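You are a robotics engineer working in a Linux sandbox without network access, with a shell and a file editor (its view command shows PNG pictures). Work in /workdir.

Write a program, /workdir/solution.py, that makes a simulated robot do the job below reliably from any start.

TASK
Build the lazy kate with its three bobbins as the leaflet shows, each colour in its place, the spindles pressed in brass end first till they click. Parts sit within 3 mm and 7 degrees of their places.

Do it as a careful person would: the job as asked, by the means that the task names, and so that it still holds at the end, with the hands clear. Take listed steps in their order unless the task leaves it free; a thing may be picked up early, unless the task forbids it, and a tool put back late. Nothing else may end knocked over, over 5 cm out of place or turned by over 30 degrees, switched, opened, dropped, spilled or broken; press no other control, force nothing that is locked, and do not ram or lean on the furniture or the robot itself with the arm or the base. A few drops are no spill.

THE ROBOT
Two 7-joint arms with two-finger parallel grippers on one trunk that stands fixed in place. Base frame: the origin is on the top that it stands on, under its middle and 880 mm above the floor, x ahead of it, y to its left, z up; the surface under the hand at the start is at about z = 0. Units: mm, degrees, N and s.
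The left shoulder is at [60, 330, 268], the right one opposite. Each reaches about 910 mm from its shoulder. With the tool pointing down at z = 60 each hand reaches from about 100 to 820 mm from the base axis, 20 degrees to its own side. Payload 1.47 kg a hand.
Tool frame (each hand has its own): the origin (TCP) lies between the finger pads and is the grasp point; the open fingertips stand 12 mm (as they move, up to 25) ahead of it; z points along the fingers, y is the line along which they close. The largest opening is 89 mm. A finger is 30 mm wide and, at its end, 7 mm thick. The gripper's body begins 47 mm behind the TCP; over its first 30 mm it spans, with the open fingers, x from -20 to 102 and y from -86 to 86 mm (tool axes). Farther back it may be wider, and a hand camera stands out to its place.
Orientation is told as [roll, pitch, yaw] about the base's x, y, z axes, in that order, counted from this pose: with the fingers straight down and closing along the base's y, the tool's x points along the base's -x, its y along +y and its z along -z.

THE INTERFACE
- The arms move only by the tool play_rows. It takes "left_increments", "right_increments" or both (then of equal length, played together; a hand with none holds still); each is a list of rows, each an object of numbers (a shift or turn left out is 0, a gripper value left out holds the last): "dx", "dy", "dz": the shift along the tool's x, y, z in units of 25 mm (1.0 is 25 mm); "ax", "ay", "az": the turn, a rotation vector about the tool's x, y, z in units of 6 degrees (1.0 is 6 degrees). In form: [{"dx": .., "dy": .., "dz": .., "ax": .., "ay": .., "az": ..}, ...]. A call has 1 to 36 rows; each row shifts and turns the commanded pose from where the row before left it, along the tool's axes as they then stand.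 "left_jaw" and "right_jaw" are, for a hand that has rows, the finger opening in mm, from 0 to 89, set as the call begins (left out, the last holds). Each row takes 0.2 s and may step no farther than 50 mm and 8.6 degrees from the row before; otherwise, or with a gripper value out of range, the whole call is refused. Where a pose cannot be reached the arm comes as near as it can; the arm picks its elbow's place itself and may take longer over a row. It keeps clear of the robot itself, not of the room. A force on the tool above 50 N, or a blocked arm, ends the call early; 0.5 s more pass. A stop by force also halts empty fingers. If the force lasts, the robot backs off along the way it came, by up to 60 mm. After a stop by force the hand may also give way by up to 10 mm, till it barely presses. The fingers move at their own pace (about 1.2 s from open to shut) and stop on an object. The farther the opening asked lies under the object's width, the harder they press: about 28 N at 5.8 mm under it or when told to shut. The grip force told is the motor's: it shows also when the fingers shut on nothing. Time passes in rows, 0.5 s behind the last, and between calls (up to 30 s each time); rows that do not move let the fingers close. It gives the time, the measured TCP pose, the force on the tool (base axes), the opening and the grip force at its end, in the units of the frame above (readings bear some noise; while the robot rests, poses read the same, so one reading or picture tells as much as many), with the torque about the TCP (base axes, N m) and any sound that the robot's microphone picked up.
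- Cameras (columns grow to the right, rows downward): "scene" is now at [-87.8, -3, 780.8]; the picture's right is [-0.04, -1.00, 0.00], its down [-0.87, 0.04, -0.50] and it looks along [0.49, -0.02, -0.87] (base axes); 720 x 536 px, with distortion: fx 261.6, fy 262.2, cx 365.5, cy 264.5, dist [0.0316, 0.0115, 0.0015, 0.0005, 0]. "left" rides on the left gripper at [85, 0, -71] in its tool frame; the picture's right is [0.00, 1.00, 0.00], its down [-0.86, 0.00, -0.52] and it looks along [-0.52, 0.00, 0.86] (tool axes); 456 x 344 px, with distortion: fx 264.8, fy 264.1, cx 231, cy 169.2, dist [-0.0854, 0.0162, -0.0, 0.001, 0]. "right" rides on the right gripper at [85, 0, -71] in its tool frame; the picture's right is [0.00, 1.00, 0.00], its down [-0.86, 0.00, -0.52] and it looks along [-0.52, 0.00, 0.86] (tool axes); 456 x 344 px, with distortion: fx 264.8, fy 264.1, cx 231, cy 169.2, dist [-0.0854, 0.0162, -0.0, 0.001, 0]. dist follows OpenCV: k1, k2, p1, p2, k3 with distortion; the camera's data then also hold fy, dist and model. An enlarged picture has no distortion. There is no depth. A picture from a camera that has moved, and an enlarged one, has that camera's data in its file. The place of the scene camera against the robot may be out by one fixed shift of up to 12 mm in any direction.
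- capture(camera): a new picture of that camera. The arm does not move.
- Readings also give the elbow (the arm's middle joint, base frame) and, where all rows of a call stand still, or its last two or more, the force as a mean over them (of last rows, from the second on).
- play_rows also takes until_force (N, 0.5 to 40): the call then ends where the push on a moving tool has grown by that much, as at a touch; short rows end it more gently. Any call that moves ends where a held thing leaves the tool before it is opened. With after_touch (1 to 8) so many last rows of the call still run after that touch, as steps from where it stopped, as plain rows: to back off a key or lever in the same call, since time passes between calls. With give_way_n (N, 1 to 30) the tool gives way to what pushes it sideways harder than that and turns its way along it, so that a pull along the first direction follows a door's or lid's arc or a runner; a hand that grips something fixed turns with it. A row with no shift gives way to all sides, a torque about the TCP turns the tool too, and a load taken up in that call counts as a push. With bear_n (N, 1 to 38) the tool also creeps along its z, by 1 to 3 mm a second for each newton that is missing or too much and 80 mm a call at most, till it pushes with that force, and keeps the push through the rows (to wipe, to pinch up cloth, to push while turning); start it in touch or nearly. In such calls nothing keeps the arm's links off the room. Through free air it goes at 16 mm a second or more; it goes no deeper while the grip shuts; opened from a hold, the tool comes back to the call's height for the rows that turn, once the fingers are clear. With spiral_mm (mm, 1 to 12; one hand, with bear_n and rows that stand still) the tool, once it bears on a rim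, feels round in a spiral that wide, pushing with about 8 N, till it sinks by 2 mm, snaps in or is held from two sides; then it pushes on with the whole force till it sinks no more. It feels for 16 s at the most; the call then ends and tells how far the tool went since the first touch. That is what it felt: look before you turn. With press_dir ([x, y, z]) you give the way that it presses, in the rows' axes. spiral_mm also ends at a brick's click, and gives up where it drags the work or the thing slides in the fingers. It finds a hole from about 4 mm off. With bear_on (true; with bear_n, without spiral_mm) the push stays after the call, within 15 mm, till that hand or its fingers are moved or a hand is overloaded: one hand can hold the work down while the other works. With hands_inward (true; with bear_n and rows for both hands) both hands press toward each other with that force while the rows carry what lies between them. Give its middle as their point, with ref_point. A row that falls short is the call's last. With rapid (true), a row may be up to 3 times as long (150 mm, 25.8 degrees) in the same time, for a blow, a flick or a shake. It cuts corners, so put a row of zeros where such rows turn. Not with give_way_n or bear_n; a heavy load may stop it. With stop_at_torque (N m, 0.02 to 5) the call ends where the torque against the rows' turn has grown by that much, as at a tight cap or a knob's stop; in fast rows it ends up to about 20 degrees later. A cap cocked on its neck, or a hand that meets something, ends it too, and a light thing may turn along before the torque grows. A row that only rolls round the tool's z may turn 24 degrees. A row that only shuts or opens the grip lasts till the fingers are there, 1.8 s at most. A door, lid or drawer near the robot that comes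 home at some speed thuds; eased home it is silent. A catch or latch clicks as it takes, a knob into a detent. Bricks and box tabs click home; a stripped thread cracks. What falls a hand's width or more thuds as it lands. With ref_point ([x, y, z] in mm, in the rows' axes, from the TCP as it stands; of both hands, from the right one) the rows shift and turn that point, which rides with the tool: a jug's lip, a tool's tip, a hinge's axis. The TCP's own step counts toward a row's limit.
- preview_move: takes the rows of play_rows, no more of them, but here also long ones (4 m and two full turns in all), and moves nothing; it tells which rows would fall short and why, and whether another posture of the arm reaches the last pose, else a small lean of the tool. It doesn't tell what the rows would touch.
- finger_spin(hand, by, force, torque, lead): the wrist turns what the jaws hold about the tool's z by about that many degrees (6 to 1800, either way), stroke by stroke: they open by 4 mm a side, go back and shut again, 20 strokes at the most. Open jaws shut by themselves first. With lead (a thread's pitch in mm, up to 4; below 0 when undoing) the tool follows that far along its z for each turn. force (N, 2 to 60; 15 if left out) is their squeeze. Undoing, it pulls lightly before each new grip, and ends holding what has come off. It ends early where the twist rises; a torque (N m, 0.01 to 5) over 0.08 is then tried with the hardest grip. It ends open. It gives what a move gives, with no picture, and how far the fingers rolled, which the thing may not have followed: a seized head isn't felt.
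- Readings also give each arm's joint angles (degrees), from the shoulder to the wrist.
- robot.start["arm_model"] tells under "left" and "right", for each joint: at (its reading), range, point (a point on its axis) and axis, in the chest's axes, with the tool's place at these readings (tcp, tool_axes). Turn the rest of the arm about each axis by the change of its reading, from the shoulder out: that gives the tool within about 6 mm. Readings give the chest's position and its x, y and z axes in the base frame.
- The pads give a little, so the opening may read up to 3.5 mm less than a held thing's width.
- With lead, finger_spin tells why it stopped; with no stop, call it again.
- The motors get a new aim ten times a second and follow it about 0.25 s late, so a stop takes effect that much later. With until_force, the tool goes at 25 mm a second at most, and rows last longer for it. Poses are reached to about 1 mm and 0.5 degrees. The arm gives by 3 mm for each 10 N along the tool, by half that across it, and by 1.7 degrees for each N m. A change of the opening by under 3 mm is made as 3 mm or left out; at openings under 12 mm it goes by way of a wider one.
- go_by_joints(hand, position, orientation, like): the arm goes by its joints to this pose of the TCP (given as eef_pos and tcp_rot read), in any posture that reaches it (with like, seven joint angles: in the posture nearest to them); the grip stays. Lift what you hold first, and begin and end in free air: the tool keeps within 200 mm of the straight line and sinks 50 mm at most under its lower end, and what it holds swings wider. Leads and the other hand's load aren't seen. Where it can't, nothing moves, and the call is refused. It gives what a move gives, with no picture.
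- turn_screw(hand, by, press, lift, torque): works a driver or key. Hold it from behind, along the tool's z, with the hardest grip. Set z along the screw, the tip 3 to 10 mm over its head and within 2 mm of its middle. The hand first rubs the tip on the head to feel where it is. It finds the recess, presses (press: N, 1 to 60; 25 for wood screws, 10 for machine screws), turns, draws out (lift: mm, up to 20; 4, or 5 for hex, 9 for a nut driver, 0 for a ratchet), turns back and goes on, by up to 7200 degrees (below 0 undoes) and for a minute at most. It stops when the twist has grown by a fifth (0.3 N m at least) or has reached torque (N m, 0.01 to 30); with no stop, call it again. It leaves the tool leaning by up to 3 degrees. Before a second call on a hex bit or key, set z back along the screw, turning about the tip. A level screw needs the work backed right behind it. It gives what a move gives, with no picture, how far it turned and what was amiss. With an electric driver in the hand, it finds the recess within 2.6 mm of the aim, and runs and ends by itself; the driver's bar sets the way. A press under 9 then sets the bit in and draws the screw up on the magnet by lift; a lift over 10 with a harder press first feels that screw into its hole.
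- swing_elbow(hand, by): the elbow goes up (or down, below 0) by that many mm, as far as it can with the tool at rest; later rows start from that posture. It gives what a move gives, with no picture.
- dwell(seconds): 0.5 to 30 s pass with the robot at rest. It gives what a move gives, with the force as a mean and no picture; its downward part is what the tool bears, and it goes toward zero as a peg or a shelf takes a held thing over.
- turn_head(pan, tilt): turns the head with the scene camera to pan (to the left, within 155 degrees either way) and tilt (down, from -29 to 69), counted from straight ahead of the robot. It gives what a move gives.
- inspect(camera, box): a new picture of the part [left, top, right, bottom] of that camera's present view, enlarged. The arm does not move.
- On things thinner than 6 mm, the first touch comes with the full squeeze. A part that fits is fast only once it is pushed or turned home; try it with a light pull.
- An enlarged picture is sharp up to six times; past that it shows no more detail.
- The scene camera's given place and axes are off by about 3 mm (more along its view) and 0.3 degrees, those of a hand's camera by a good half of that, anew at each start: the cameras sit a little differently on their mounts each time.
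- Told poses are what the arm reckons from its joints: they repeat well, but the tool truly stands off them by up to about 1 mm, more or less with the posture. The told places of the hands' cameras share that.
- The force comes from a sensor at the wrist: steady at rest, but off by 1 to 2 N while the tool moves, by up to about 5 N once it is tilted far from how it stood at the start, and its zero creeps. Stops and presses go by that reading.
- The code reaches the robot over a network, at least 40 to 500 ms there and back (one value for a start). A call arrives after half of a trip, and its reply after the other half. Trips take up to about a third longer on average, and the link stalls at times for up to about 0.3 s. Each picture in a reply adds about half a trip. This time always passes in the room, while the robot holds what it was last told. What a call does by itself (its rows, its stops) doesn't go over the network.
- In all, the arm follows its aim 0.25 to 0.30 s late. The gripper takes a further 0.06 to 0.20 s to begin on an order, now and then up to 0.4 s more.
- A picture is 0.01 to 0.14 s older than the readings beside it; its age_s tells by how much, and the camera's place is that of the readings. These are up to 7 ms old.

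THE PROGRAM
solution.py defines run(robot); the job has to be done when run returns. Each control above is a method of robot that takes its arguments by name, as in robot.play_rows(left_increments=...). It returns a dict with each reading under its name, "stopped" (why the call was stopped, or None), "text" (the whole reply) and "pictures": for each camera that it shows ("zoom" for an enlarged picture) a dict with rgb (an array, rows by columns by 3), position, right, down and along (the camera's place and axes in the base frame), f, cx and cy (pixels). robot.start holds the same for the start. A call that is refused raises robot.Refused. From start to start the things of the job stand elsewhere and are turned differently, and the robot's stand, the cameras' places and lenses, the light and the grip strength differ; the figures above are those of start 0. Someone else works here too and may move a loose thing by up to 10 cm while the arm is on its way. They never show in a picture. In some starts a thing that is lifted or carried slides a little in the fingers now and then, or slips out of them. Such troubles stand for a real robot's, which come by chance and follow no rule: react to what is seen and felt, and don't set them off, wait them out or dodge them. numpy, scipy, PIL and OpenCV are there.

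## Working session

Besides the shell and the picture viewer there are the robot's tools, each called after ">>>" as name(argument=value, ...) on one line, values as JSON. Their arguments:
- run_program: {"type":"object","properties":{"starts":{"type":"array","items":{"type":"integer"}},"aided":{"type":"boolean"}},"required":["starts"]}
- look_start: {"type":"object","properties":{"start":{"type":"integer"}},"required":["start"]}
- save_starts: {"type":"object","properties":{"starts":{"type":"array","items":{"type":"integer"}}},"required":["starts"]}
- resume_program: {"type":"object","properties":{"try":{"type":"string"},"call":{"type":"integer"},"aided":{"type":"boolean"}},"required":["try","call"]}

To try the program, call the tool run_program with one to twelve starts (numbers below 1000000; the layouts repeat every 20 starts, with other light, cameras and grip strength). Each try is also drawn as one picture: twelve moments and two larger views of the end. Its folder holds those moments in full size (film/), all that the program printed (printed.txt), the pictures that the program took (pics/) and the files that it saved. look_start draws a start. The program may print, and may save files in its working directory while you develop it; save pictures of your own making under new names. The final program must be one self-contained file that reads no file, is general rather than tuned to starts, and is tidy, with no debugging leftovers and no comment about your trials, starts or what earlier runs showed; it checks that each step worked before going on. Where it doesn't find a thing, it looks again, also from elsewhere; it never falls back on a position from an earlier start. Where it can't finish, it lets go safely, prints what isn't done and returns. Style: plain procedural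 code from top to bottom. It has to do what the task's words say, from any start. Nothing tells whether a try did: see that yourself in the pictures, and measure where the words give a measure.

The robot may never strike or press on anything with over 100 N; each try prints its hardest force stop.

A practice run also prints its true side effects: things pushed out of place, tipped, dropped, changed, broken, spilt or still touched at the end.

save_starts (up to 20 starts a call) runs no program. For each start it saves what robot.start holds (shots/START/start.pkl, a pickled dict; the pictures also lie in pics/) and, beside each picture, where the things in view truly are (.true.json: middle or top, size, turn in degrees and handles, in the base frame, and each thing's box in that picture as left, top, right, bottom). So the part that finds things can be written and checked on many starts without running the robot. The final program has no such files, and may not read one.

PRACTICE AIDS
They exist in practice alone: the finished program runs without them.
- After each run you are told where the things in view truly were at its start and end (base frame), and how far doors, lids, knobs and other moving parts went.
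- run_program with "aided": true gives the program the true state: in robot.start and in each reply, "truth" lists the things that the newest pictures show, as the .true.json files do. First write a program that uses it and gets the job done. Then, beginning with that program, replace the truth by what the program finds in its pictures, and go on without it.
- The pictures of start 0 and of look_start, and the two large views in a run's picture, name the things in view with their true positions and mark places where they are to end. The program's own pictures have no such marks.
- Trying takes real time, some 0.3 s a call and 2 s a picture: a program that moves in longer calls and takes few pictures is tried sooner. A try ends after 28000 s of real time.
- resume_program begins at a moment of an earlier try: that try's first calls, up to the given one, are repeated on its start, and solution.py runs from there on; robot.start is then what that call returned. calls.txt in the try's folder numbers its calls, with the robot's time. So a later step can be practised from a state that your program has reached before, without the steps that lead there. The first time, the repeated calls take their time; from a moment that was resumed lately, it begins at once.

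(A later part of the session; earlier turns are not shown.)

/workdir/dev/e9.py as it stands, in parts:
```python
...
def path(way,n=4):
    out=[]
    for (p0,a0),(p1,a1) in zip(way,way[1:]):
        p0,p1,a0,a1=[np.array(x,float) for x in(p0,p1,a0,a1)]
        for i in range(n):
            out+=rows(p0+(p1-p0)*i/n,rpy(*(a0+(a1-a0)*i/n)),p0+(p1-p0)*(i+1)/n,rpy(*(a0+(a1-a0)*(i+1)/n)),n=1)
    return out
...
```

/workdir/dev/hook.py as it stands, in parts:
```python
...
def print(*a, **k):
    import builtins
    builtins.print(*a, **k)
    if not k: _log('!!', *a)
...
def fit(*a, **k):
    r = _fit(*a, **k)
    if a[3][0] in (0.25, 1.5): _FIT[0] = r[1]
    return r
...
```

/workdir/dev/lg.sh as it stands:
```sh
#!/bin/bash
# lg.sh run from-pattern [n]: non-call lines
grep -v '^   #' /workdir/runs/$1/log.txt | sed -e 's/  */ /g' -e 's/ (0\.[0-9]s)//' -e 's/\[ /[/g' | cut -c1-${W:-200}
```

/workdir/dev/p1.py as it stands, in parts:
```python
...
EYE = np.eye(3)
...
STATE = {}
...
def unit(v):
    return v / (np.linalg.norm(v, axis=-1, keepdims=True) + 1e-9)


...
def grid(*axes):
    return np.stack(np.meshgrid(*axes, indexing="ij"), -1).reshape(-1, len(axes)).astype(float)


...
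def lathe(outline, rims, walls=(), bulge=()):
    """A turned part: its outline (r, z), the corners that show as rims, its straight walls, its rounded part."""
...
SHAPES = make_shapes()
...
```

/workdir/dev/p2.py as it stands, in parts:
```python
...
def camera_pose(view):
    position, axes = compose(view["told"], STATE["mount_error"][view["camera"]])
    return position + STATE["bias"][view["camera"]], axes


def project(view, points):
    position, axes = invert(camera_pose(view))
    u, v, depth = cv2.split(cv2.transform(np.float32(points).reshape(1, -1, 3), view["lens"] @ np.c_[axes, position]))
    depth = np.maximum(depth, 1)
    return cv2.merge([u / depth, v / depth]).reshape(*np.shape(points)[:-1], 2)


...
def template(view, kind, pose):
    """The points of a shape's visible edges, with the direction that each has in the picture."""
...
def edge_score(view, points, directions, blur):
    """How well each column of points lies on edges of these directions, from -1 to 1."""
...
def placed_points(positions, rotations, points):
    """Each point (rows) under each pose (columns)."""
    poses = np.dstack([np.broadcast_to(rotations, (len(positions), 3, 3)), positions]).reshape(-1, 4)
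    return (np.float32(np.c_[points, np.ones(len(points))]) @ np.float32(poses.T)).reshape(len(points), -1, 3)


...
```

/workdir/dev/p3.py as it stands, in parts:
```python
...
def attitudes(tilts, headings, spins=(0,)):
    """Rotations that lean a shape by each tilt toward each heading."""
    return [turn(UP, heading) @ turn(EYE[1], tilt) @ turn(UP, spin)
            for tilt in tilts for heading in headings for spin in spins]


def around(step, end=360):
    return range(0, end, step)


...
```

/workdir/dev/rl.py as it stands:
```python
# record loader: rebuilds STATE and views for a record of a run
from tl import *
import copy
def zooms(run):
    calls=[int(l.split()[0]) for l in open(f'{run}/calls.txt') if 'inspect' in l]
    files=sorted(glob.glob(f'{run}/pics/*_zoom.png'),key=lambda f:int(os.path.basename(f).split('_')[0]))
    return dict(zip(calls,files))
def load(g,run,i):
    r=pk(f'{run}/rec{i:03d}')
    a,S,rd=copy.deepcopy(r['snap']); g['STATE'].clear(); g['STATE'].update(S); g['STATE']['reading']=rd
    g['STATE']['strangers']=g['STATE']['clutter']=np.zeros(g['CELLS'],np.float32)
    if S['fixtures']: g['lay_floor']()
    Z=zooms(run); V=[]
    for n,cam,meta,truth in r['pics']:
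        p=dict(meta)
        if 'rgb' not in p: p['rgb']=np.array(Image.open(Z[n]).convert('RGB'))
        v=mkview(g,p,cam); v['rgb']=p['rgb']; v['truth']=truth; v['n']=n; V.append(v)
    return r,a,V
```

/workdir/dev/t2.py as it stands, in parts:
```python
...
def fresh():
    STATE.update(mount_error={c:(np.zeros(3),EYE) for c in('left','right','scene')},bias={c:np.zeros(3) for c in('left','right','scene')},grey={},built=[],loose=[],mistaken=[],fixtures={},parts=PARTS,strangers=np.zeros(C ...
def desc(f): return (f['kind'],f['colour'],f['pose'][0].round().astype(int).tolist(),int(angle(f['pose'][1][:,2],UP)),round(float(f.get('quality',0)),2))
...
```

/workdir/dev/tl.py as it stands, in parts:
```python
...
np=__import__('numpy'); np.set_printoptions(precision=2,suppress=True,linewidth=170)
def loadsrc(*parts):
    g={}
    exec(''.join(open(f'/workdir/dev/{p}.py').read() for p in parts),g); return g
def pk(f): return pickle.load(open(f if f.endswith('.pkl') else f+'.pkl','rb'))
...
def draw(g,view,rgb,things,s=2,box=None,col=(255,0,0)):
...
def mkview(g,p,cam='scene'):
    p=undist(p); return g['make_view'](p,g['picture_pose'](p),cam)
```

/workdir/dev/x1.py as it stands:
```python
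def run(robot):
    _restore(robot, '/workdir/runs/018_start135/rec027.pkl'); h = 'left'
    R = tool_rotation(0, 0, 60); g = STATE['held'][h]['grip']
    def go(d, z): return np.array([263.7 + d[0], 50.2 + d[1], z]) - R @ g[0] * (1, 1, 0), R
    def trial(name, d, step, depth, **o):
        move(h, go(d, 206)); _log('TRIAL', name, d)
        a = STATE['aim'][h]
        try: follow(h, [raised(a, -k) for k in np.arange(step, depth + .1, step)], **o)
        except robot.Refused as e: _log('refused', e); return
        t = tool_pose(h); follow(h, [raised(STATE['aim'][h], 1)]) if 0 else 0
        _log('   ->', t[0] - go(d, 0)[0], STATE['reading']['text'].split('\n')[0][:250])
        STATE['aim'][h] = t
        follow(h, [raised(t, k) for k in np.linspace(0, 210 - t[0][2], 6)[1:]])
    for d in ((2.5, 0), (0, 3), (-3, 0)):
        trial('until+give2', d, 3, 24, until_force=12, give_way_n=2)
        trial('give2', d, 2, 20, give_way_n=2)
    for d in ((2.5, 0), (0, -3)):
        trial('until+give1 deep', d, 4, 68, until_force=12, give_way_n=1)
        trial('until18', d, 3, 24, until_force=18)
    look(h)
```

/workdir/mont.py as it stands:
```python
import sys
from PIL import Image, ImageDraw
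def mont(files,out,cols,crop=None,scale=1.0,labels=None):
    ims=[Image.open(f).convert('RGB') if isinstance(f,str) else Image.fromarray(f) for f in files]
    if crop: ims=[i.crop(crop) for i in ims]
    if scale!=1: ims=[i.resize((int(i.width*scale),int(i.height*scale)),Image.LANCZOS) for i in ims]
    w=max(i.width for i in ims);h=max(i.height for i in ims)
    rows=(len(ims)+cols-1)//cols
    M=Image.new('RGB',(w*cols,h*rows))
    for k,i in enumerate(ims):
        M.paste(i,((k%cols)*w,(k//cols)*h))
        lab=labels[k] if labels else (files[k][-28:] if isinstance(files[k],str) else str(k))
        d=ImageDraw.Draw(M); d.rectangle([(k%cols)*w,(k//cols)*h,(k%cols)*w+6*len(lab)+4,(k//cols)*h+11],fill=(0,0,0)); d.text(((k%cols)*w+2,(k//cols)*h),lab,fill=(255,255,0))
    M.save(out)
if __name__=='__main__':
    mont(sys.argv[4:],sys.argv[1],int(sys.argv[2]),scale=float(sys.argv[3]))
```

View /workdir/runs/020_start140/film.png

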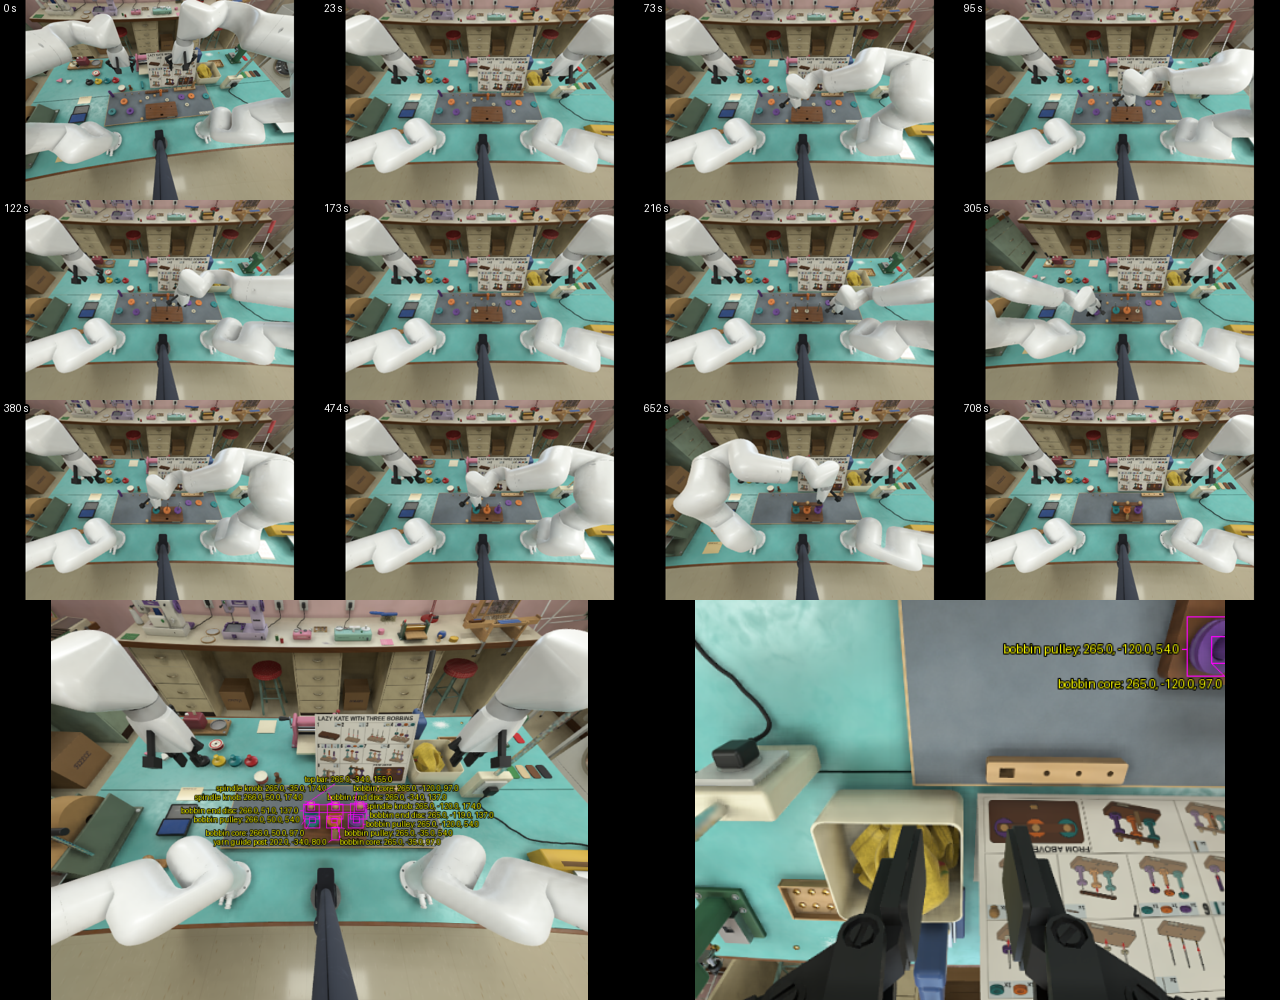

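```bash
cd /workdir && python3 - <<'E'
import glob,os,sys
sys.path.insert(0,'.')
from mont import mont
from PIL import Image
import numpy as np
ims=[]
for s in (140,155,147,150):
    f=sorted(glob.glob(f'runs/020_start{s}/pics/*_zoom.png'),key=lambda f:int(os.path.basename(f).split('_')[0]))[-1]
    ims.append(np.array(Image.open(f).convert('RGB')))
mont(ims,'m1.png',2,scale=.8)
E
W=150 dev/lg.sh 020_start140 | sed -n '/JOB core teal/,/JOB core orange/p;/JOB bar/,$p' | grep -v first_in
```

```text
=== JOB core teal [265.6 50.5 97. ] t=328.5 wall=694
look_closely[39] #222: core teal [534.3 115.6 10.9] tilt 90.0 q=0.46 | err [0.3 0.6 0.9] true tilt 90
check_grip[40] #230: core teal [370.4 -1.3 328.6] tilt 44.8 q=0.39 | err [0.4 -0.3 -0.4] true tilt 45 grip [-16.3 0.3 17.8] up [-57.3 -0. ]
hand_over[41] #228: right
check_grip[41] #239: core teal [265.9 50.5 229.4] tilt 0.1 q=0.46 | err [0.9 0.5 0.4] true tilt 0 grip [0. 0.3 35. ] up [-0.1 -0. ]
check_grip[42] #242: core teal [266.1 50.8 96.8] tilt 0.1 q=0.25 | err [0.1 0.8 -0.2] true tilt 0 grip [-0.1 0.4 35.5] up [-0.1 -0. ]
seen_height[43] #245: 0.050088840052595174 core teal [265.6 50.5 97. ] tilt 0.0 q=0.00 | err [-0.4 0.5 0. ] true tilt 0
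=== JOB core orange [265.6 -34.2 97. ] t=383.2 wall=799
=== JOB bar None [265.7 -34.3 155. ] t=526.8 wall=1109
look_closely[64] #332: bar [435.8 -14.8 17. ] tilt 0.0 q=0.64 | err [0.8 0.2 0. ] true tilt 0
check_grip[65] #339: bar [265.6 -34.4 196. ] tilt 0.0 q=0.48 | err [0.6 0.6 0. ] true tilt 0 grip [7.8 0.4 21.5] up [0.2 -0. ]
check_grip[66] #342: bar [265.8 -34.1 155.6] tilt 0.1 q=0.48 | err [0.8 0.9 0.6] true tilt 0 grip [7.7 0.5 21.6] up [0.2 -0. ]
seen_height[67] #345: 0.4905880164901646 bar [265.7 -34.3 155. ] tilt 0.0 q=0.00 | err [0.7 -0.3 0. ] true tilt 0
=== JOB knob None [265.9 50.7 173.5] t=550.0 wall=1175
look_closely[68] #350: knob [189.6 124.5 23.6] tilt 90.0 q=0.61 | err [-1.4 3.5 -2.4] true tilt 0
look_closely[69] #353: knob [190.3 121.1 25.5] tilt 0.0 q=0.62 | err [-0.7 0.1 -0.5] true tilt 0
look_closely[70] #356: knob [189.4 124.1 23.6] tilt 90.0 q=0.58 | err [-1.6 3.1 -2.4] true tilt 0
look_closely[71] #359: knob [190.1 121.1 25.5] tilt 0.0 q=0.61 | err [-0.9 0.1 -0.5] true tilt 0
!! the knob is seen differently from each side
survey[72] #362: missing [] odd 
look_closely[73] #367: knob [190.8 121.8 25.5] tilt 0.0 q=0.58 | err [-0.2 0.8 -0.5] true tilt 0
check_grip[74] #374: knob [265.4 51.8 204. ] tilt 6.1 q=0.35 | err [0.4 1.8 0. ] true tilt 1 grip [-0.6 0.8 12.6] up [-6.1 -0. ]
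check_grip[75] #381: knob [265.9 51. 177.3] tilt 0.8 q=0.46 | err [-0.1 1. 0.3] true tilt 4 grip [-1.1 0.4 9.3] up [-6.1 -0. ]
seen_height[76] #384: 1.7091569876859865 knob [265.9 50.7 173.5] tilt 0.0 q=0.00 | err [-0.1 0.7 -0.5] true tilt 0
=== JOB knob None [265.7 -34.1 173.5] t=607.1 wall=1319
look_closely[77] #387: knob [390. 8.5 25.5] tilt 0.0 q=0.53 | err [1. 1.5 -0.5] true tilt 0
check_grip[78] #394: knob [265.2 -34.7 202.4] tilt 0.1 q=0.41 | err [1.2 2.3 -1.6] true tilt 1 grip [0.7 0.1 13.6] up [-0.2 -0. ]
check_grip[79] #401: knob [265.2 -34.3 181.4] tilt 0.2 q=0.39 | err [0.2 1.7 -0.6] true tilt 8 grip [0.6 0.8 4.4] up [-0.2 -0. ]
seen_height[80] #404: 0.8875190284664995 knob [265.7 -34.1 173.5] tilt 0.0 q=0.00 | err [0.7 0.9 -0.5] true tilt 0
=== JOB knob None [265.6 -119.4 173.5] t=634.7 wall=1435
look_closely[81] #407: knob [347.7 131.2 25.5] tilt 0.0 q=0.56 | err [0.7 1.2 -0.5] true tilt 0
check_grip[82] #414: knob [265.1 -118.7 203.1] tilt 0.1 q=0.49 | err [0.1 1.3 0.1] true tilt 0 grip [-0. 0.7 12.4] up [-0. 0.]
check_grip[83] #421: knob [264.6 -120.3 181.9] tilt 0.6 q=0.36 | err [-0.4 0.7 0.9] true tilt 8 grip [-0.2 0.6 3.5] up [0. 0.]
seen_height[84] #424: 1.2658864448005147 knob [265.6 -119.4 173.5] tilt 0.0 q=0.00 | err [0.6 0.6 -0.5] true tilt 0
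=== JOB post None [202.3 -34.4 80.5] t=663.9 wall=1552
look_closely[85] #429: post [435.7 -339.5 74.5] tilt 1.1 q=0.37
check_grip[86] #436: post [203.5 -33.1 115.9] tilt 0.0 q=0.35 grip [7. 0.5 16. ] up [-20.4 0. ]
sight_hole[87] #438: touch=False offset [0.2 1.3 0. ] grip [4.5 0.4 16.9] up [-20.4 0. ]
check_grip[88] #444: post [203.2 -32.3 95.7] tilt 0.2 q=0.40 grip [3.9 0.4 15. ] up [-20.4 0. ]
sight_hole[89] #445: touch=True offset [-0.4 0.3 0. ] grip [4.6 0.4 13.9] up [-20.4 0. ]
check_grip[90] #452: post [202.8 -32.6 81.2] tilt 0.4 q=0.32 grip [4.2 0.5 12.5] up [-20.4 0. ]
seen_height[91] #455: 0.8155999714763738 post [202.3 -34.4 80.5] tilt 0.0 q=0.00
!! The lazy kate is built.
END 708.2 wall=1714
```

View /workdir/m1.png

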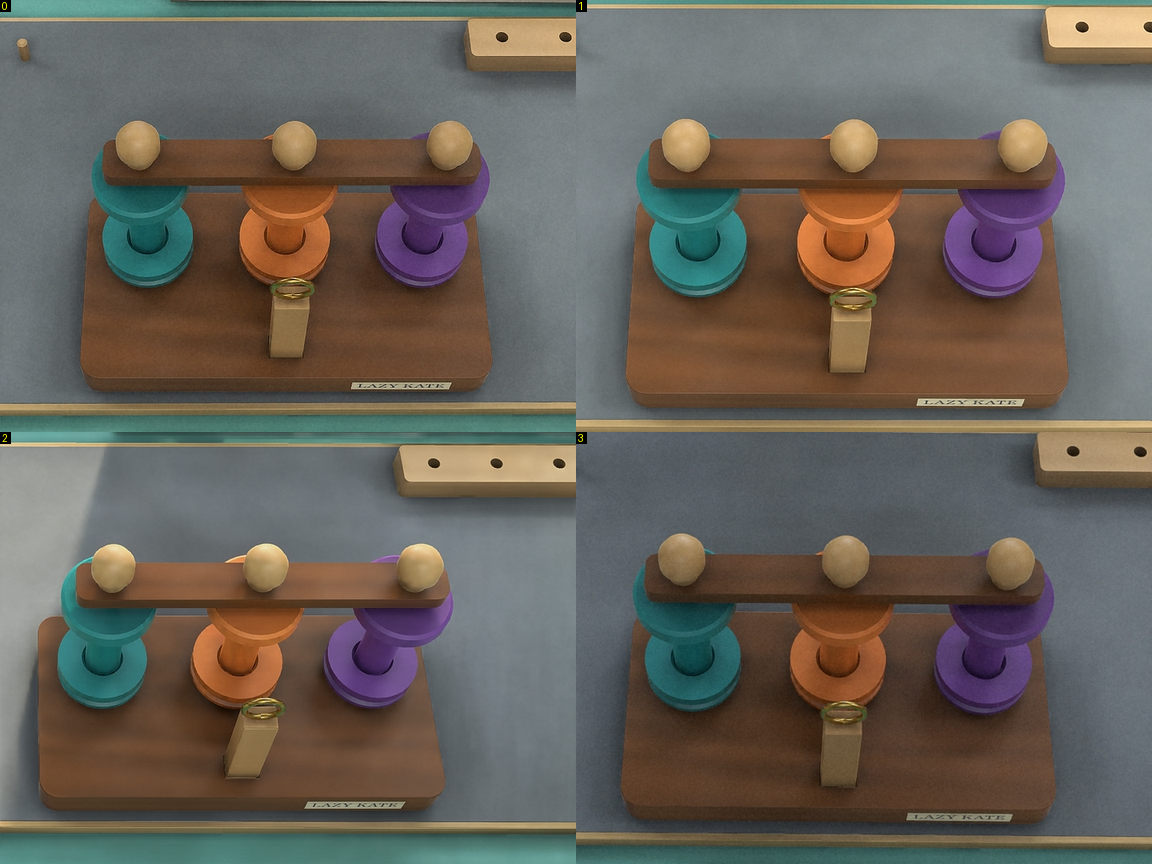

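```bash
cd /workdir && sed -n '/^check_grip\[78\]/,/^seen_height\[80\]/p' runs/020_start140/log.txt | sed 's/  */ /g' | cut -c1-190; for s in 155 147 150; do echo == $s; W=150 dev/lg.sh 020_start$s | sed -n '/JOB knob/,$p' | grep -v first_in | grep -v JOB; done
```

```text
check_grip[78] #394 (0.2s): knob [265.2 -34.7 202.4] tilt 0.1 q=0.41 | err [ 1.2 2.3 -1.6] true tilt 1 grip [ 0.7 0.1 13.6] up [-0.2 -0. ]
 #396 t=624.5 l n=1 p=[266.3 -33.5 209.6] r=[0.1, -0.2, 60.2] F=[-0.2, 0.4, 0.4] w=22.3 
 #397 t=626.0 l n=7 g p=[266.8 -33.7 201.9] r=[0.1, -0.2, 60.2] F=[-0.3, 0.4, 0.1] w=22.3 stopped in row 5 (left hand): the force on the tool changed by as much
 #398 t=628.0 l n=7 g p=[266.6 -35. 199.2] r=[-0.1, -0.1, 60.1] F=[-2.8, 1.5, 9.7] w=22.3 
 #399 t=629.0 l n=4 g p=[266.2 -33.2 192.7] r=[0.1, -0.2, 60.2] F=[0.3, -0.3, -2.9] w=22.3 stopped in row 3 (left hand): the force on the tool changed by as much
 #400 t=630.8 l n=6 g p=[266.8 -33.7 191.9] r=[-0.2, -0.1, 60.2] F=[-1.8, 4.1, 9.9] w=22.3 
 #401 t=632.1 l n=2 g p=[266.2 -34.1 185.8] r=[-0.1, 0.0, 60.1] F=[-0.9, 1.5, 0.6] w=22.0 stopped in row 2 (left hand): the force on the tool changed by as much
check_grip[79] #401 (0.3s): knob [265.2 -34.3 181.4] tilt 0.2 q=0.39 | err [ 0.2 1.7 -0.6] true tilt 8 grip [0.6 0.8 4.4] up [-0.2 -0. ]
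 #403 t=633.5 l n=1 p=[266.2 -34.1 185.8] r=[-0.1, 0.0, 60.1] F=[0.0, 0.2, 0.1] w=34.4 
 #404 t=634.7 l n=3 p=[265.9 -33.8 227.8] r=[-0.2, 0.0, 60.2] F=[-0.4, 0.6, -0.1] w=34.4 
seen_height[80] #404 (0.1s): 0.8875190284664995 knob [265.7 -34.1 173.5] tilt 0.0 q=0.00 | err [ 0.7 0.9 -0.5] true tilt 0
== 155
look_closely[74] #379: knob [297.4 -214. 25.5] tilt 0.0 q=0.68 | err [0.4 -2. -0.5] true tilt 0
check_grip[75] #386: knob [265.7 49.7 203.9] tilt 6.1 q=0.35 | err [0.7 -2.3 -0.1] true tilt 0 grip [-1.1 -0.1 12.7] up [-5.8 -0. ]
check_grip[76] #395: knob [266.2 49.4 177. ] tilt 1.6 q=0.55 | err [1.2 -1.6 0. ] true tilt 5 grip [-1.2 -0. 11.8] up [-5.8 -0. ]
seen_height[77] #398: 1.1216685055578637 knob [265.9 50. 173.5] tilt 0.0 q=0.00 | err [0.9 -1. -0.5] true tilt 0
look_closely[78] #401: knob [198.2 -228.7 25.5] tilt 0.0 q=0.65 | err [1.2 -1.7 -0.5] true tilt 0
check_grip[79] #408: knob [266.5 -34.7 204.8] tilt 0.1 q=0.53 | err [1.5 -1.7 -0.2] true tilt 0 grip [0.2 0.1 15. ] up [-0.2 0. ]
check_grip[80] #416: knob [266.3 -35.4 175.7] tilt 0.4 q=0.51 | err [1.3 -1.4 -0.3] true tilt 4 grip [0.3 0.1 13.2] up [-0.2 0. ]
seen_height[81] #419: 1.0523931542039406 knob [265.9 -35.3 173.5] tilt 0.0 q=0.00 | err [0.9 -1.3 -0.5] true tilt 0
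look_closely[82] #424: knob [536.4 108.2 11.6] tilt 90.0 q=0.66 | err [0.4 0.2 0.6] true tilt 89
!! the hand finds no room or doesn't reach
put_down[83] #430: None
survey[83] #436 (1.0s): missing [] odd knob [241. 195.1 23.6] tilt 90.0 q=0.65 | err [-0. 0.1 0.6] true tilt 89
look_closely[84] #441: knob [240.6 195.2 23.6] tilt 90.0 q=0.67 | err [-0.4 0.2 0.6] true tilt 89
check_grip[85] #448: knob [266.7 -120.5 202.7] tilt 0.1 q=0.51 | err [0.7 -0.5 -0.3] true tilt 1 grip [-1.9 -0.1 16.7] up [56.4 0. ]
check_grip[86] #452: knob [265.9 -119.7 178.7] tilt 0.2 q=0.47 | err [-0.1 0.3 -0.3] true tilt 2 grip [-2.1 0. 16.5] up [56.4 0. ]
seen_height[87] #456: 2.558976437865141 knob [266. -120.2 173.5] tilt 0.0 q=0.00 | err [1. -0.2 -0.5] true tilt 0
look_closely[88] #461: post [437. -340.7 74.5] tilt 0.5 q=0.40
check_grip[89] #468: post [203.5 -34.6 116.4] tilt 0.1 q=0.40 grip [6.8 -0.1 16.2] up [-19.3 -0. ]
sight_hole[90] #470: touch=False offset [0.3 1.2 0. ] grip [7.3 -0.3 16. ] up [-19.3 -0. ]
check_grip[91] #478: post [203.6 -34.7 81.4] tilt 0.2 q=0.36 grip [7.2 -0.2 16.1] up [-19.3 -0. ]
seen_height[92] #481: 0.9957446818192892 post [202.8 -35.5 80.5] tilt 0.0 q=0.00
!! The lazy kate is built.
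END 824.6 wall=2144
== 147
look_closely[69] #348: knob [340.3 -129.3 25.5] tilt 0.0 q=0.60 | err [-0.7 -0.3 -0.5] true tilt 0
look_closely[70] #351: knob [339.7 -128.9 25.5] tilt 0.0 q=0.58 | err [-1.3 0.1 -0.5] true tilt 0
look_closely[71] #354: knob [339.9 -129.6 25.5] tilt 0.0 q=0.58 | err [-1.1 -0.6 -0.5] true tilt 0
check_grip[72] #361: knob [264.7 -50. 204.2] tilt 0.1 q=0.39 | err [0.7 -2. -0.8] true tilt 0 grip [-8. -0.1 13.3] up [-0. 0.]
check_grip[73] #368: knob [264.6 -50.2 174.9] tilt 0.2 q=0.40 | err [-0.4 -1.2 -0.1] true tilt 3 grip [-7.9 -0.7 11. ] up [-0. 0.]
seen_height[74] #371: 0.9438270449017239 knob [264.8 -49.6 173.5] tilt 0.0 q=0.00 | err [0.8 0.4 -0.5] true tilt 0
look_closely[75] #375: knob [346.2 -235.4 25.5] tilt 0.0 q=0.62 | err [-0.8 -0.4 -0.5] true tilt 0
check_grip[76] #382: knob [264.2 -133.3 204.2] tilt 6.6 q=0.50 | err [0.2 -1.3 0.2] true tilt 0 grip [-7.3 -0.6 12.7] up [-6.4 -0. ]
check_grip[77] #388: knob [264.3 -132.3 187.4] tilt 0.6 q=0.32 | err [0.3 -1.3 -0.6] true tilt 16 grip [-7.8 -0.7 8.5] up [-6.4 -0. ]
check_grip[78] #391: knob [264.3 -131.5 205.2] tilt 12.9 q=0.33 | err [-0.7 -0.5 0.2] true tilt 17 grip [-7. -0.3 6.8] up [6.1 -0. ]
check_grip[79] #395: knob [265.1 -134.3 180.1] tilt 0.4 q=0.45 | err [0.1 -0.3 0.1] true tilt 4 grip [-6.9 -0.3 7.3] up [6.1 -0. ]
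seen_height[80] #398: 0.794049060164582 knob [264.7 -134.5 173.5] tilt 0.0 q=0.00 | err [-0.3 -0.5 -0.5] true tilt 0
look_closely[81] #403: knob [417.3 239.5 25.5] tilt 0.0 q=0.60 | err [0.3 1.5 -0.5] true tilt 0
check_grip[82] #410: knob [265.1 -220.4 204.4] tilt 6.9 q=0.54 | err [0.1 1.6 0.4] true tilt 1 grip [1. 0.3 12.7] up [-6.8 -0. ]
check_grip[83] #421: knob [264.4 -219.3 179.1] tilt 1.7 q=0.42 | err [-0.6 0.7 0.1] true tilt 6 grip [-0.6 0.6 9.5] up [-7.8 -0. ]
seen_height[84] #424: 1.4615019338754962 knob [264.6 -219.7 173.5] tilt 0.0 q=0.00 | err [-0.4 0.3 -0.5] true tilt 0
look_closely[85] #429: post [434.8 -440.1 74.5] tilt 0.7 q=0.38
check_grip[86] #436: post [203.1 -133.5 115.6] tilt 0.1 q=0.33 grip [7. 0.1 16.5] up [-20. 0.]
sight_hole[87] #438: touch=False offset [0.3 0.8 0. ] grip [4.7 0.1 17.3] up [-20. 0.]
check_grip[88] #449: post [202.5 -133.5 81.4] tilt 1.0 q=0.38 grip [4.8 -0.1 17.6] up [-20. 0.]
seen_height[89] #452: 0.9141531463678945 post [201.5 -134.8 80.5] tilt 0.0 q=0.00
!! The lazy kate is built.
END 704.5 wall=1747
== 150
look_closely[67] #348: knob [293.1 210. 25.5] tilt 0.0 q=0.58 | err [0.1 1. -0.5] true tilt 0
check_grip[68] #355: knob [262.3 51.2 204. ] tilt 5.6 q=0.43 | err [0.3 1.2 -1. ] true tilt 1 grip [-1. 0.5 13.2] up [-5.5 -0. ]
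check_grip[69] #365: knob [265.9 51.7 173.8] tilt 0.4 q=0.51 | err [-0.1 1.7 -0.2] true tilt 3 grip [-1. 0.6 13.1] up [-5.5 -0. ]
seen_height[70] #368: 2.260802478993554 knob [264.9 50.7 173.5] tilt 0.0 q=0.00 | err [-1.1 -0.3 -0.5] true tilt 0
look_closely[71] #373: knob [218.1 -218.8 25.5] tilt 0.0 q=0.67 | err [0.1 -0.8 -0.5] true tilt 0
check_grip[72] #380: knob [264.3 -33.7 204. ] tilt 6.8 q=0.43 | err [0.3 -0.7 0. ] true tilt 0 grip [-1.4 0.1 12.1] up [-6.6 -0. ]
check_grip[73] #387: knob [264.8 -33.1 182.1] tilt 0.1 q=0.38 | err [-0.2 -0.1 0.1] true tilt 8 grip [-1.9 0.1 9. ] up [-6.6 -0. ]
seen_height[74] #390: 1.2383408775127407 knob [265. -34.3 173.5] tilt 0.0 q=0.00 | err [-0. -0.3 -0.5] true tilt 0
look_closely[75] #393: knob [294.5 -303.6 25.5] tilt 0.0 q=0.64 | err [0.5 -0.6 -0.5] true tilt 0
check_grip[76] #400: knob [265.4 -119.4 205. ] tilt 0.2 q=0.55 | err [0.4 -0.4 -0. ] true tilt 0 grip [0.1 0.1 12.7] up [-0. -0.]
check_grip[77] #403: knob [265.2 -119.5 173.6] tilt 6.3 q=0.55 | err [0.2 -0.5 -0.4] true tilt 0 grip [0.3 -0.1 13. ] up [-6.2 -0. ]
seen_height[78] #406: 0.7348886742990715 knob [265.2 -119.6 173.5] tilt 0.0 q=0.00 | err [0.2 -0.6 -0.5] true tilt 0
look_closely[79] #409: post [434.7 -340. 74.5] tilt 0.7 q=0.39
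check_grip[80] #416: post [202.2 -34.1 114.6] tilt 0.2 q=0.36 grip [5.7 0.1 15.1] up [-19.9 0. ]
sight_hole[81] #418: touch=False offset [0.4 1.1 0. ] grip [6.5 0.4 14.8] up [-19.9 0. ]
check_grip[82] #423: post [201.3 -34.1 88.4] tilt 0.4 q=0.31 grip [8.8 -0.8 21.2] up [-19.9 0. ]
seen_height[83] #426: 1.0200952179837515 post [201.5 -34.8 80.5] tilt 0.0 q=0.00
!! The lazy kate is built.
END 747.9 wall=1759
```

```bash
cd /workdir && python3 - <<'E'
import glob,os,sys
sys.path.insert(0,'.')
from mont import mont
from PIL import Image
import numpy as np
fs=sorted(glob.glob(f'runs/020_start140/pics/*_zoom.png'),key=lambda f:int(os.path.basename(f).split('_')[0]))
print([os.path.basename(f) for f in fs[:13]])
ims=[np.array(Image.open(f).convert('RGB')) for f in fs[8:10]]
mont(ims,'m1.png',2,scale=.9)
E
```

```text
['007_zoom.png', '010_zoom.png', '012_zoom.png', '015_zoom.png', '020_zoom.png', '023_zoom.png', '025_zoom.png', '029_zoom.png', '030_zoom.png', '031_zoom.png', '032_zoom.png', '036_zoom.png', '045_zoom.png']
```

View /workdir/m1.png

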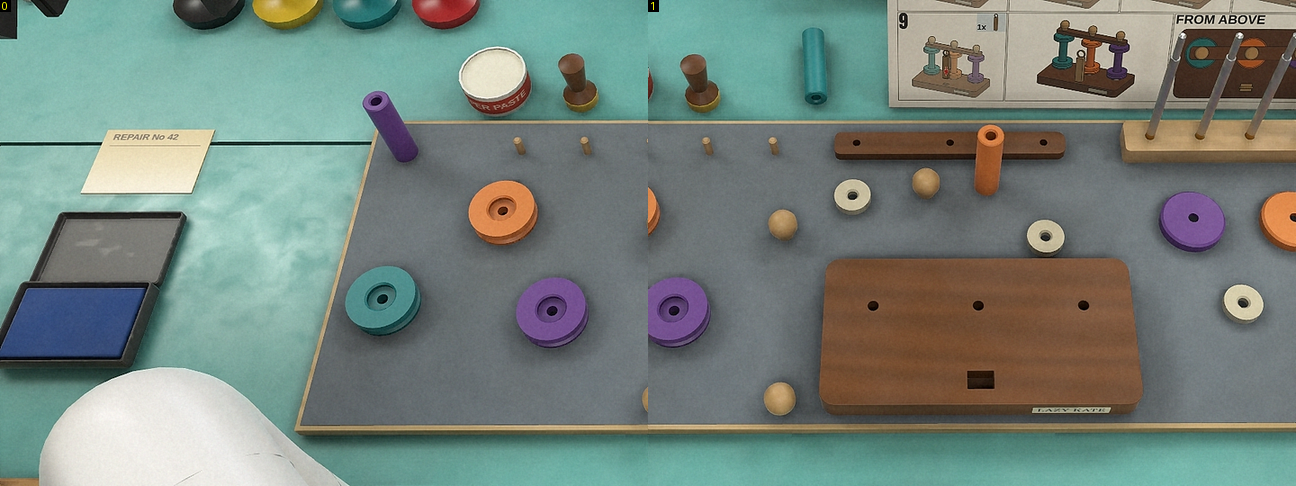

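```bash
cd /workdir/dev && cat > u8.py <<'E'
from rl import *
g=loadsrc('p1','p2','p3','p4','p5'); ims=[];L=[]
for run,ids in (('020_start155',(74,78,77,84)),('020_start140',(77,81,68,69)),('020_start150',(67,71,70,75))):
  run='/workdir/runs/'+run
  for i in ids:
    r,a,V=load(g,run,i); t=r['after'][0][1]; v=V[0]
    o=min([o for o in v['truth'] if 'knob' in o['name']],key=lambda o:np.linalg.norm(o['centre']-t['pose'][0]))
    if i==74: print(o)
    T=dict(kind='knob',pose=(np.array(o['centre'],float)-(0,0,.5*(o['tilt']<5)),t['pose'][1] if o['tilt']>5 else np.eye(3)))
    im=draw(g,v,v['rgb'],[T],s=2,box=330); ims.append(im); L.append(f'{run[-3:]} {i}')
mont(ims,'/workdir/m1.png',4,labels=L)
E
python3 u8.py
```

```text
{'name': 'spindle knob', 'centre': [297.0, -212.0, 26.0], 'size': [24.0, 24.0, 27.0], 'yaw': 86.0, 'tilt': 0, 'foot_top_z': [12.0, 39.0]}
```

View /workdir/m1.png

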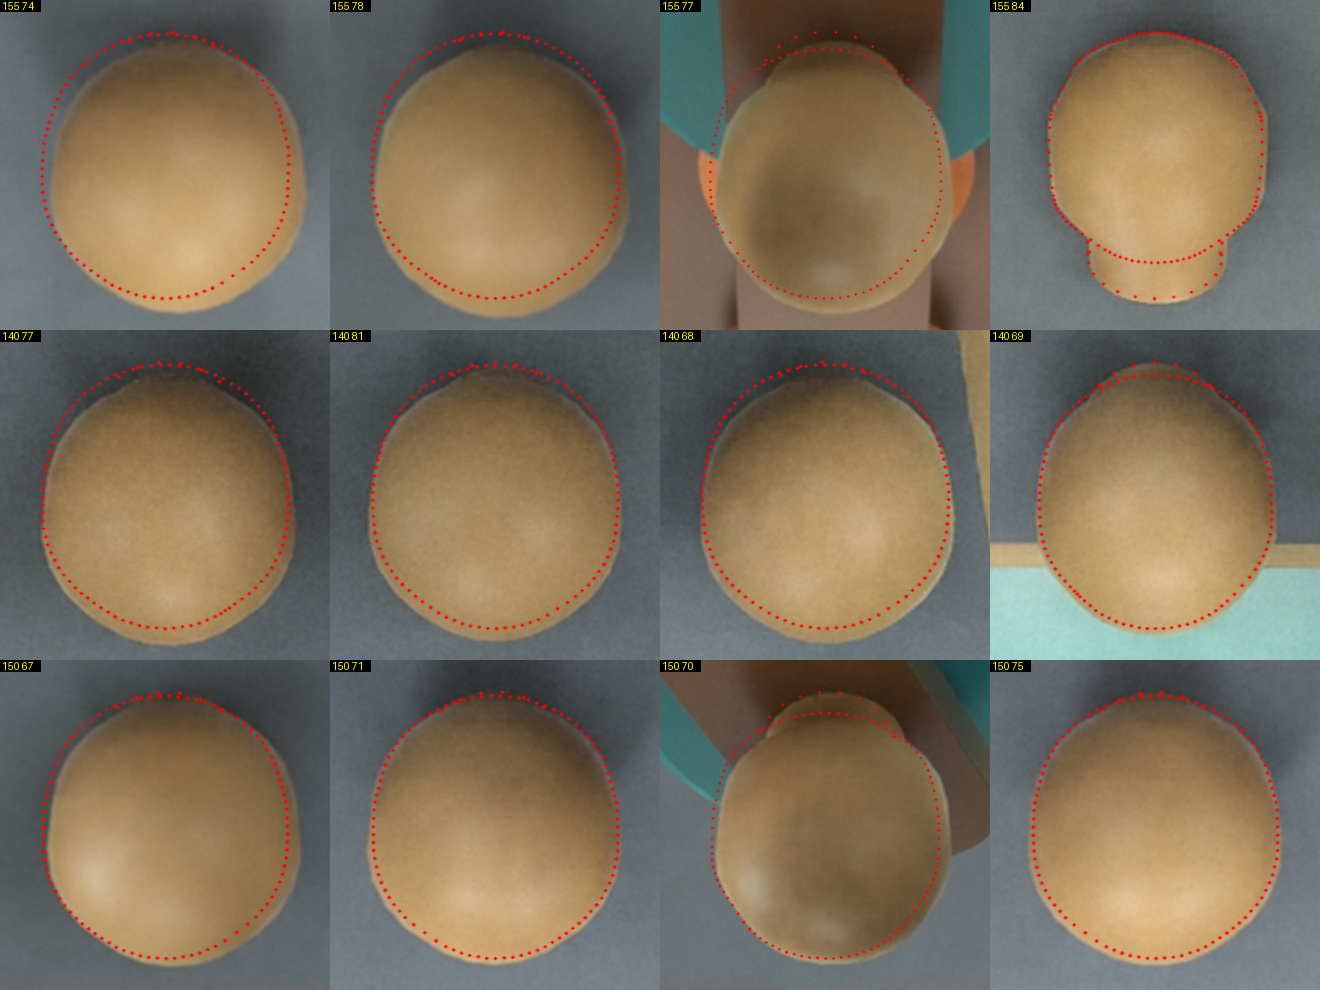

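```bash
cd /workdir/dev && cat > u9.py <<'E'
# hover errors in the tool's frame by kind
from rl import *
g=loadsrc('p1','p2','p3','p4','p5')
NAME={'felt brake pad':'pad','bobbin pulley':'pulley','bobbin core':'core','bobbin end disc':'disc','spindle knob':'knob','top bar':'bar','yarn guide post':'post'}
for run in sorted(glob.glob('/workdir/runs/'+sys.argv[1])):
  E={}
  for f in sorted(glob.glob(run+'/rec*.pkl')):
    r=pk(f)
    if r['name']!='look_closely' or not r['pics']: continue
    (h,t0),S,rd=r['snap']; t=r['after'][0][1]; T=r['pics'][0][3]
    c=[o for o in T or [] if NAME.get(o['name'],'spindle' if 'spindle' in o['name'] else '')==t['kind']]
    if not c: continue
    o=min(c,key=lambda o:np.linalg.norm(o['centre']-t['pose'][0])); e=t['pose'][0]-o['centre']
    if np.linalg.norm(e)>3.5 or o['tilt']>5: continue
    y=np.radians(rd[h+'_tcp_rot'][2]); E.setdefault((h,t['kind']),[]).append((e[0]*np.cos(y)+e[1]*np.sin(y),-e[0]*np.sin(y)+e[1]*np.cos(y)))
  print(run[-3:],' '.join(f"{h[0]}-{k}{len(v)}:{np.mean(v,0).round(1)}" for (h,k),v in sorted(E.items())))
E
python3 u9.py '020*'
```

```text
140 l-core1:[0.8 0.1] l-knob5:[ 1.1 -0.1] l-pad1:[1.1 0.5] l-pulley4:[0.9 0.4] r-bar1:[-0.2  0.8] r-core1:[0.2 1.1] r-disc3:[1.2 0.6] r-pad2:[0.2 0.3]
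147 l-core3:[0.3 0.9] l-knob1:[1.4 0.5] l-pad1:[-0.   0.5] l-pulley2:[-0.   0.8] r-bar1:[ 0.2 -0.4] r-disc3:[0.7 0.5] r-knob4:[ 1.  -0.2] r-pad2:[-0.6  0.3]
150 l-core2:[0.4 0.9] l-knob1:[0.9 0.5] l-pad1:[0.1 0.9] l-pulley3:[0.4 0.8] r-bar1:[ 0.4 -0.5] r-disc2:[0.3 0.1] r-knob2:[ 0.7 -0.1] r-pad2:[0.4 0.1]
155 l-core3:[ 0.7 -0.3] l-pad2:[ 1.1 -0.3] l-pulley3:[ 0.4 -0.5] r-bar1:[1.6 1.1] r-disc3:[1.4 0.7] r-knob2:[1.9 0.6] r-pad1:[1.4 0.6]
```

```bash
cd /workdir/dev && cat > u10.py <<'E'
from rl import *
g=loadsrc('p1','p2','p3','p4','p5'); globals().update(g)
D=[]
for run,ids in (('020_start155',(74,78,77,81,84,82,87)),('020_start140',(77,81,68,69,76,80)),('020_start150',(67,71,70,75,74)),('020_start147',(69,70,71,81,74)),('018_start135',(135,136,162,188,189))):
  run='/workdir/runs/'+run
  for i in ids:
    r,a,V=load(g,run,i); t=r['after'][0][1]; v=V[0]
    o=min([o for o in v['truth'] if 'knob' in o['name']],key=lambda o:np.linalg.norm(o['centre']-t['pose'][0]))
    c=np.array(o['centre'],float); up=o['tilt']<5
    if up: P=(c-(0,0,.5),EYE)
    else:
        P=max([fit([v],'knob',(c,R),[1,1,0,0,0,8]) for R in attitudes([90],around(30))],key=lambda x:x[1])[0]
    D.append((v,P,up,copy.deepcopy({k:STATE[k] for k in('bias','mount_error','grey')}),c))
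def setk(p):
    k=[(0,-13.5),(p[10],-13.5),(p[10],p[11])]+[tuple(q) for q in np.reshape(p[:10],(5,2))]+[(0,13.5)]
    SHAPES['knob'].update(lathe(k,[(p[10],-13.5),(3.3,-13.4)],[(p[10],-13.5,p[11])],k[2:]))
def score(p,OFF):
    setk(p); s=[]
    for (v,P,up,S,c),off in zip(D,OFF):
        STATE.update(S); pts,dirs,sh=template(v,'knob',(P[0]+off,P[1]))
        G=grid(np.arange(-.4,.5,.1),np.arange(-.4,.5,.1),[0])+P[0]+off
        s.append(edge_score(v,placed_points(G,P[1],pts[sh]),dirs[sh],.12).max())
    return np.mean(s)
def offs(p):
    setk(p); O=[]
    for v,P,up,S,c in D:
        STATE.update(S); O.append(fit([v],'knob',P,[1,1,0,0,0,0])[0][0]-P[0])
    return O
def report(p):
    O=offs(p); E=[]
    for (v,P,up,S,c),o in zip(D,O):
        STATE.update(S); d=unit((c-camera_pose(v)[0])*(1,1,0)); E.append((P[0]+o-c)@d)
    U=np.array([d[2] for d in D]); print(np.round(p,1),round(score(p,O),3),'bias up',np.mean(np.array(E)[U]).round(2),'lying',np.mean(np.array(E)[~U]).round(2),flush=True); return O
p=np.array([11.6,-4.1,11.9,.5,11.6,5.3,9.1,10.5,4.7,13.3,7.8,-8.5]); O=report(p)
for it,st in enumerate((.6,.5,.4,.3,.25)):
    b=score(p,O)
    for j in range(12):
        for sg in (1,-1):
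            q=p.copy(); q[j]+=sg*st*(1 if j%2 else .5); q[9]=min(q[9],13.5); s=score(q,O)
            if s>b: p,b=q,s; break
    O=report(p)
E
timeout 550 python3 u10.py
```

```text
[11.6 -4.1 11.9  0.5 11.6  5.3  9.1 10.5  4.7 13.3  7.8 -8.5] 0.503 bias up 1.37 lying 0.55
[11.9 -4.1 12.2  1.1 11.9  5.3  9.1 10.5  4.4 13.3  8.1 -8.5] 0.633 bias up 1.34 lying 0.46
[11.9 -4.1 12.2  1.6 11.9  5.3  9.4 10.5  4.6 13.3  8.4 -8. ] 0.657 bias up 1.2 lying 0.6
[11.9 -3.7 12.2  2.  12.1  5.3  9.4 10.5  4.6 13.5  8.4 -8. ] 0.691 bias up 1.11 lying 0.71
[11.9 -3.7 12.2  2.3 12.1  5.3  9.4 10.5  4.6 13.5  8.4 -8. ] 0.692 bias up 1.11 lying 0.71
[11.9 -3.7 12.2  2.6 12.1  5.3  9.4 10.5  4.6 13.5  8.4 -8.2] 0.692 bias up 1.11 lying 0.7
```

```bash
cd /workdir/dev && cat ../runs/020_start140/pics/010_zoom.json; echo; cat ../runs/020_start140/pics/036_zoom.json; echo; cat ../runs/020_start140/pics/007_zoom.json; python3 u9.py '018*'; file ../runs/020_start140/pics/0{07,10,36}_zoom.png
```

```text
{"position": [160.7, -38.9, 243.4], "right": [0.0021, 1.0, 0.0037], "down": [0.8539, -0.0037, 0.5205], "along": [0.5205, 0.002, -0.8539], "f": 241.3, "cx": 232.1, "cy": 170.3, "age_s": 0.099}
{"position": [391.4, -118.6, 281.3], "right": [0.8684, 0.496, -0.0089], "down": [0.4283, -0.7406, 0.5178], "along": [0.2502, -0.4534, -0.8555], "f": 540.8, "cx": 228.4, "cy": 186.6, "age_s": 0.098}
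{"position": [-84.7, -0.1, 783.7], "right": [-0.0015, -1.0, 0.0], "down": [-0.848, 0.0013, -0.5301], "along": [0.5301, -0.0008, -0.848], "f": 366.4, "cx": 360.9, "cy": 277.0, "age_s": 0.099}120 r-pad3:[0.7 0.3]
122 l-pad2:[0.4 0.5] r-pad1:[-0.3  0.7]
127 l-pad4:[ 0.9 -0.1] r-pad1:[0.9 0.3]
135 l-core3:[0.6 0. ] l-pad2:[0.6 0.3] l-pulley3:[0.8 0.3] r-bar1:[-0.1 -0.1] r-disc5:[0.9 0.1] r-knob1:[1.8 0.1] r-pad1:[ 0.3 -0. ]bash: file: command not found
```

```bash
cd /workdir/dev && cat > u11.py <<'E'
from rl import *
g=loadsrc('p1','p2','p3','p4','p5'); globals().update(g)
for run in sorted(glob.glob('/workdir/runs/02*'))+sorted(glob.glob('/workdir/runs/018*')):
    r,a,V1=load(g,run,1)
    S=copy.deepcopy(dict(STATE)); r0=pk(run+'/rec000'); Z=zooms(run); n,cam,meta,_=r0['pics'][0]
    p=dict(meta)
    if 'rgb' not in p: p['rgb']=np.array(Image.open(Z[n]).convert('RGB'))
    v0=mkview(g,p,cam); v1=V1[1]; out=[]
    for k in ('base',):
        B=STATE['fixtures'][k]['pose']
        P=[fit([v],k,fit([v],k,B,[3,3,0,0,0,.5])[0],[.7,.7,0,0,0,.2])[0][0] for v in (v0,v1)]
        d=(project(v0,P[0][None])-project(v0,P[1][None]))[0]/(1-v0['lens'][0,0]/v1['lens'][0,0]); out.append(d)
    print(run[-3:],v0['lens'][0,0],v1['lens'][0,0],out)
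E
python3 u11.py
```

```text
140 366.4 1132.2 [array([-0.38, -0.29])]
147 366.8 1132.6 [array([-0.48, -0.47])]
150 369.0 1128.1 [array([-0.53, -0.28])]
155 366.4 1130.9 [array([-0.26, -0.36])]
120 366.6 1126.4 [array([-0.44, -0.21])]
122 366.5 1128.7 [array([-0.43, -0.43])]
127 366.0 1136.4 [array([-0.38, -0.62])]
135 366.3 1133.4 [array([-0.43, -0.45])]
```

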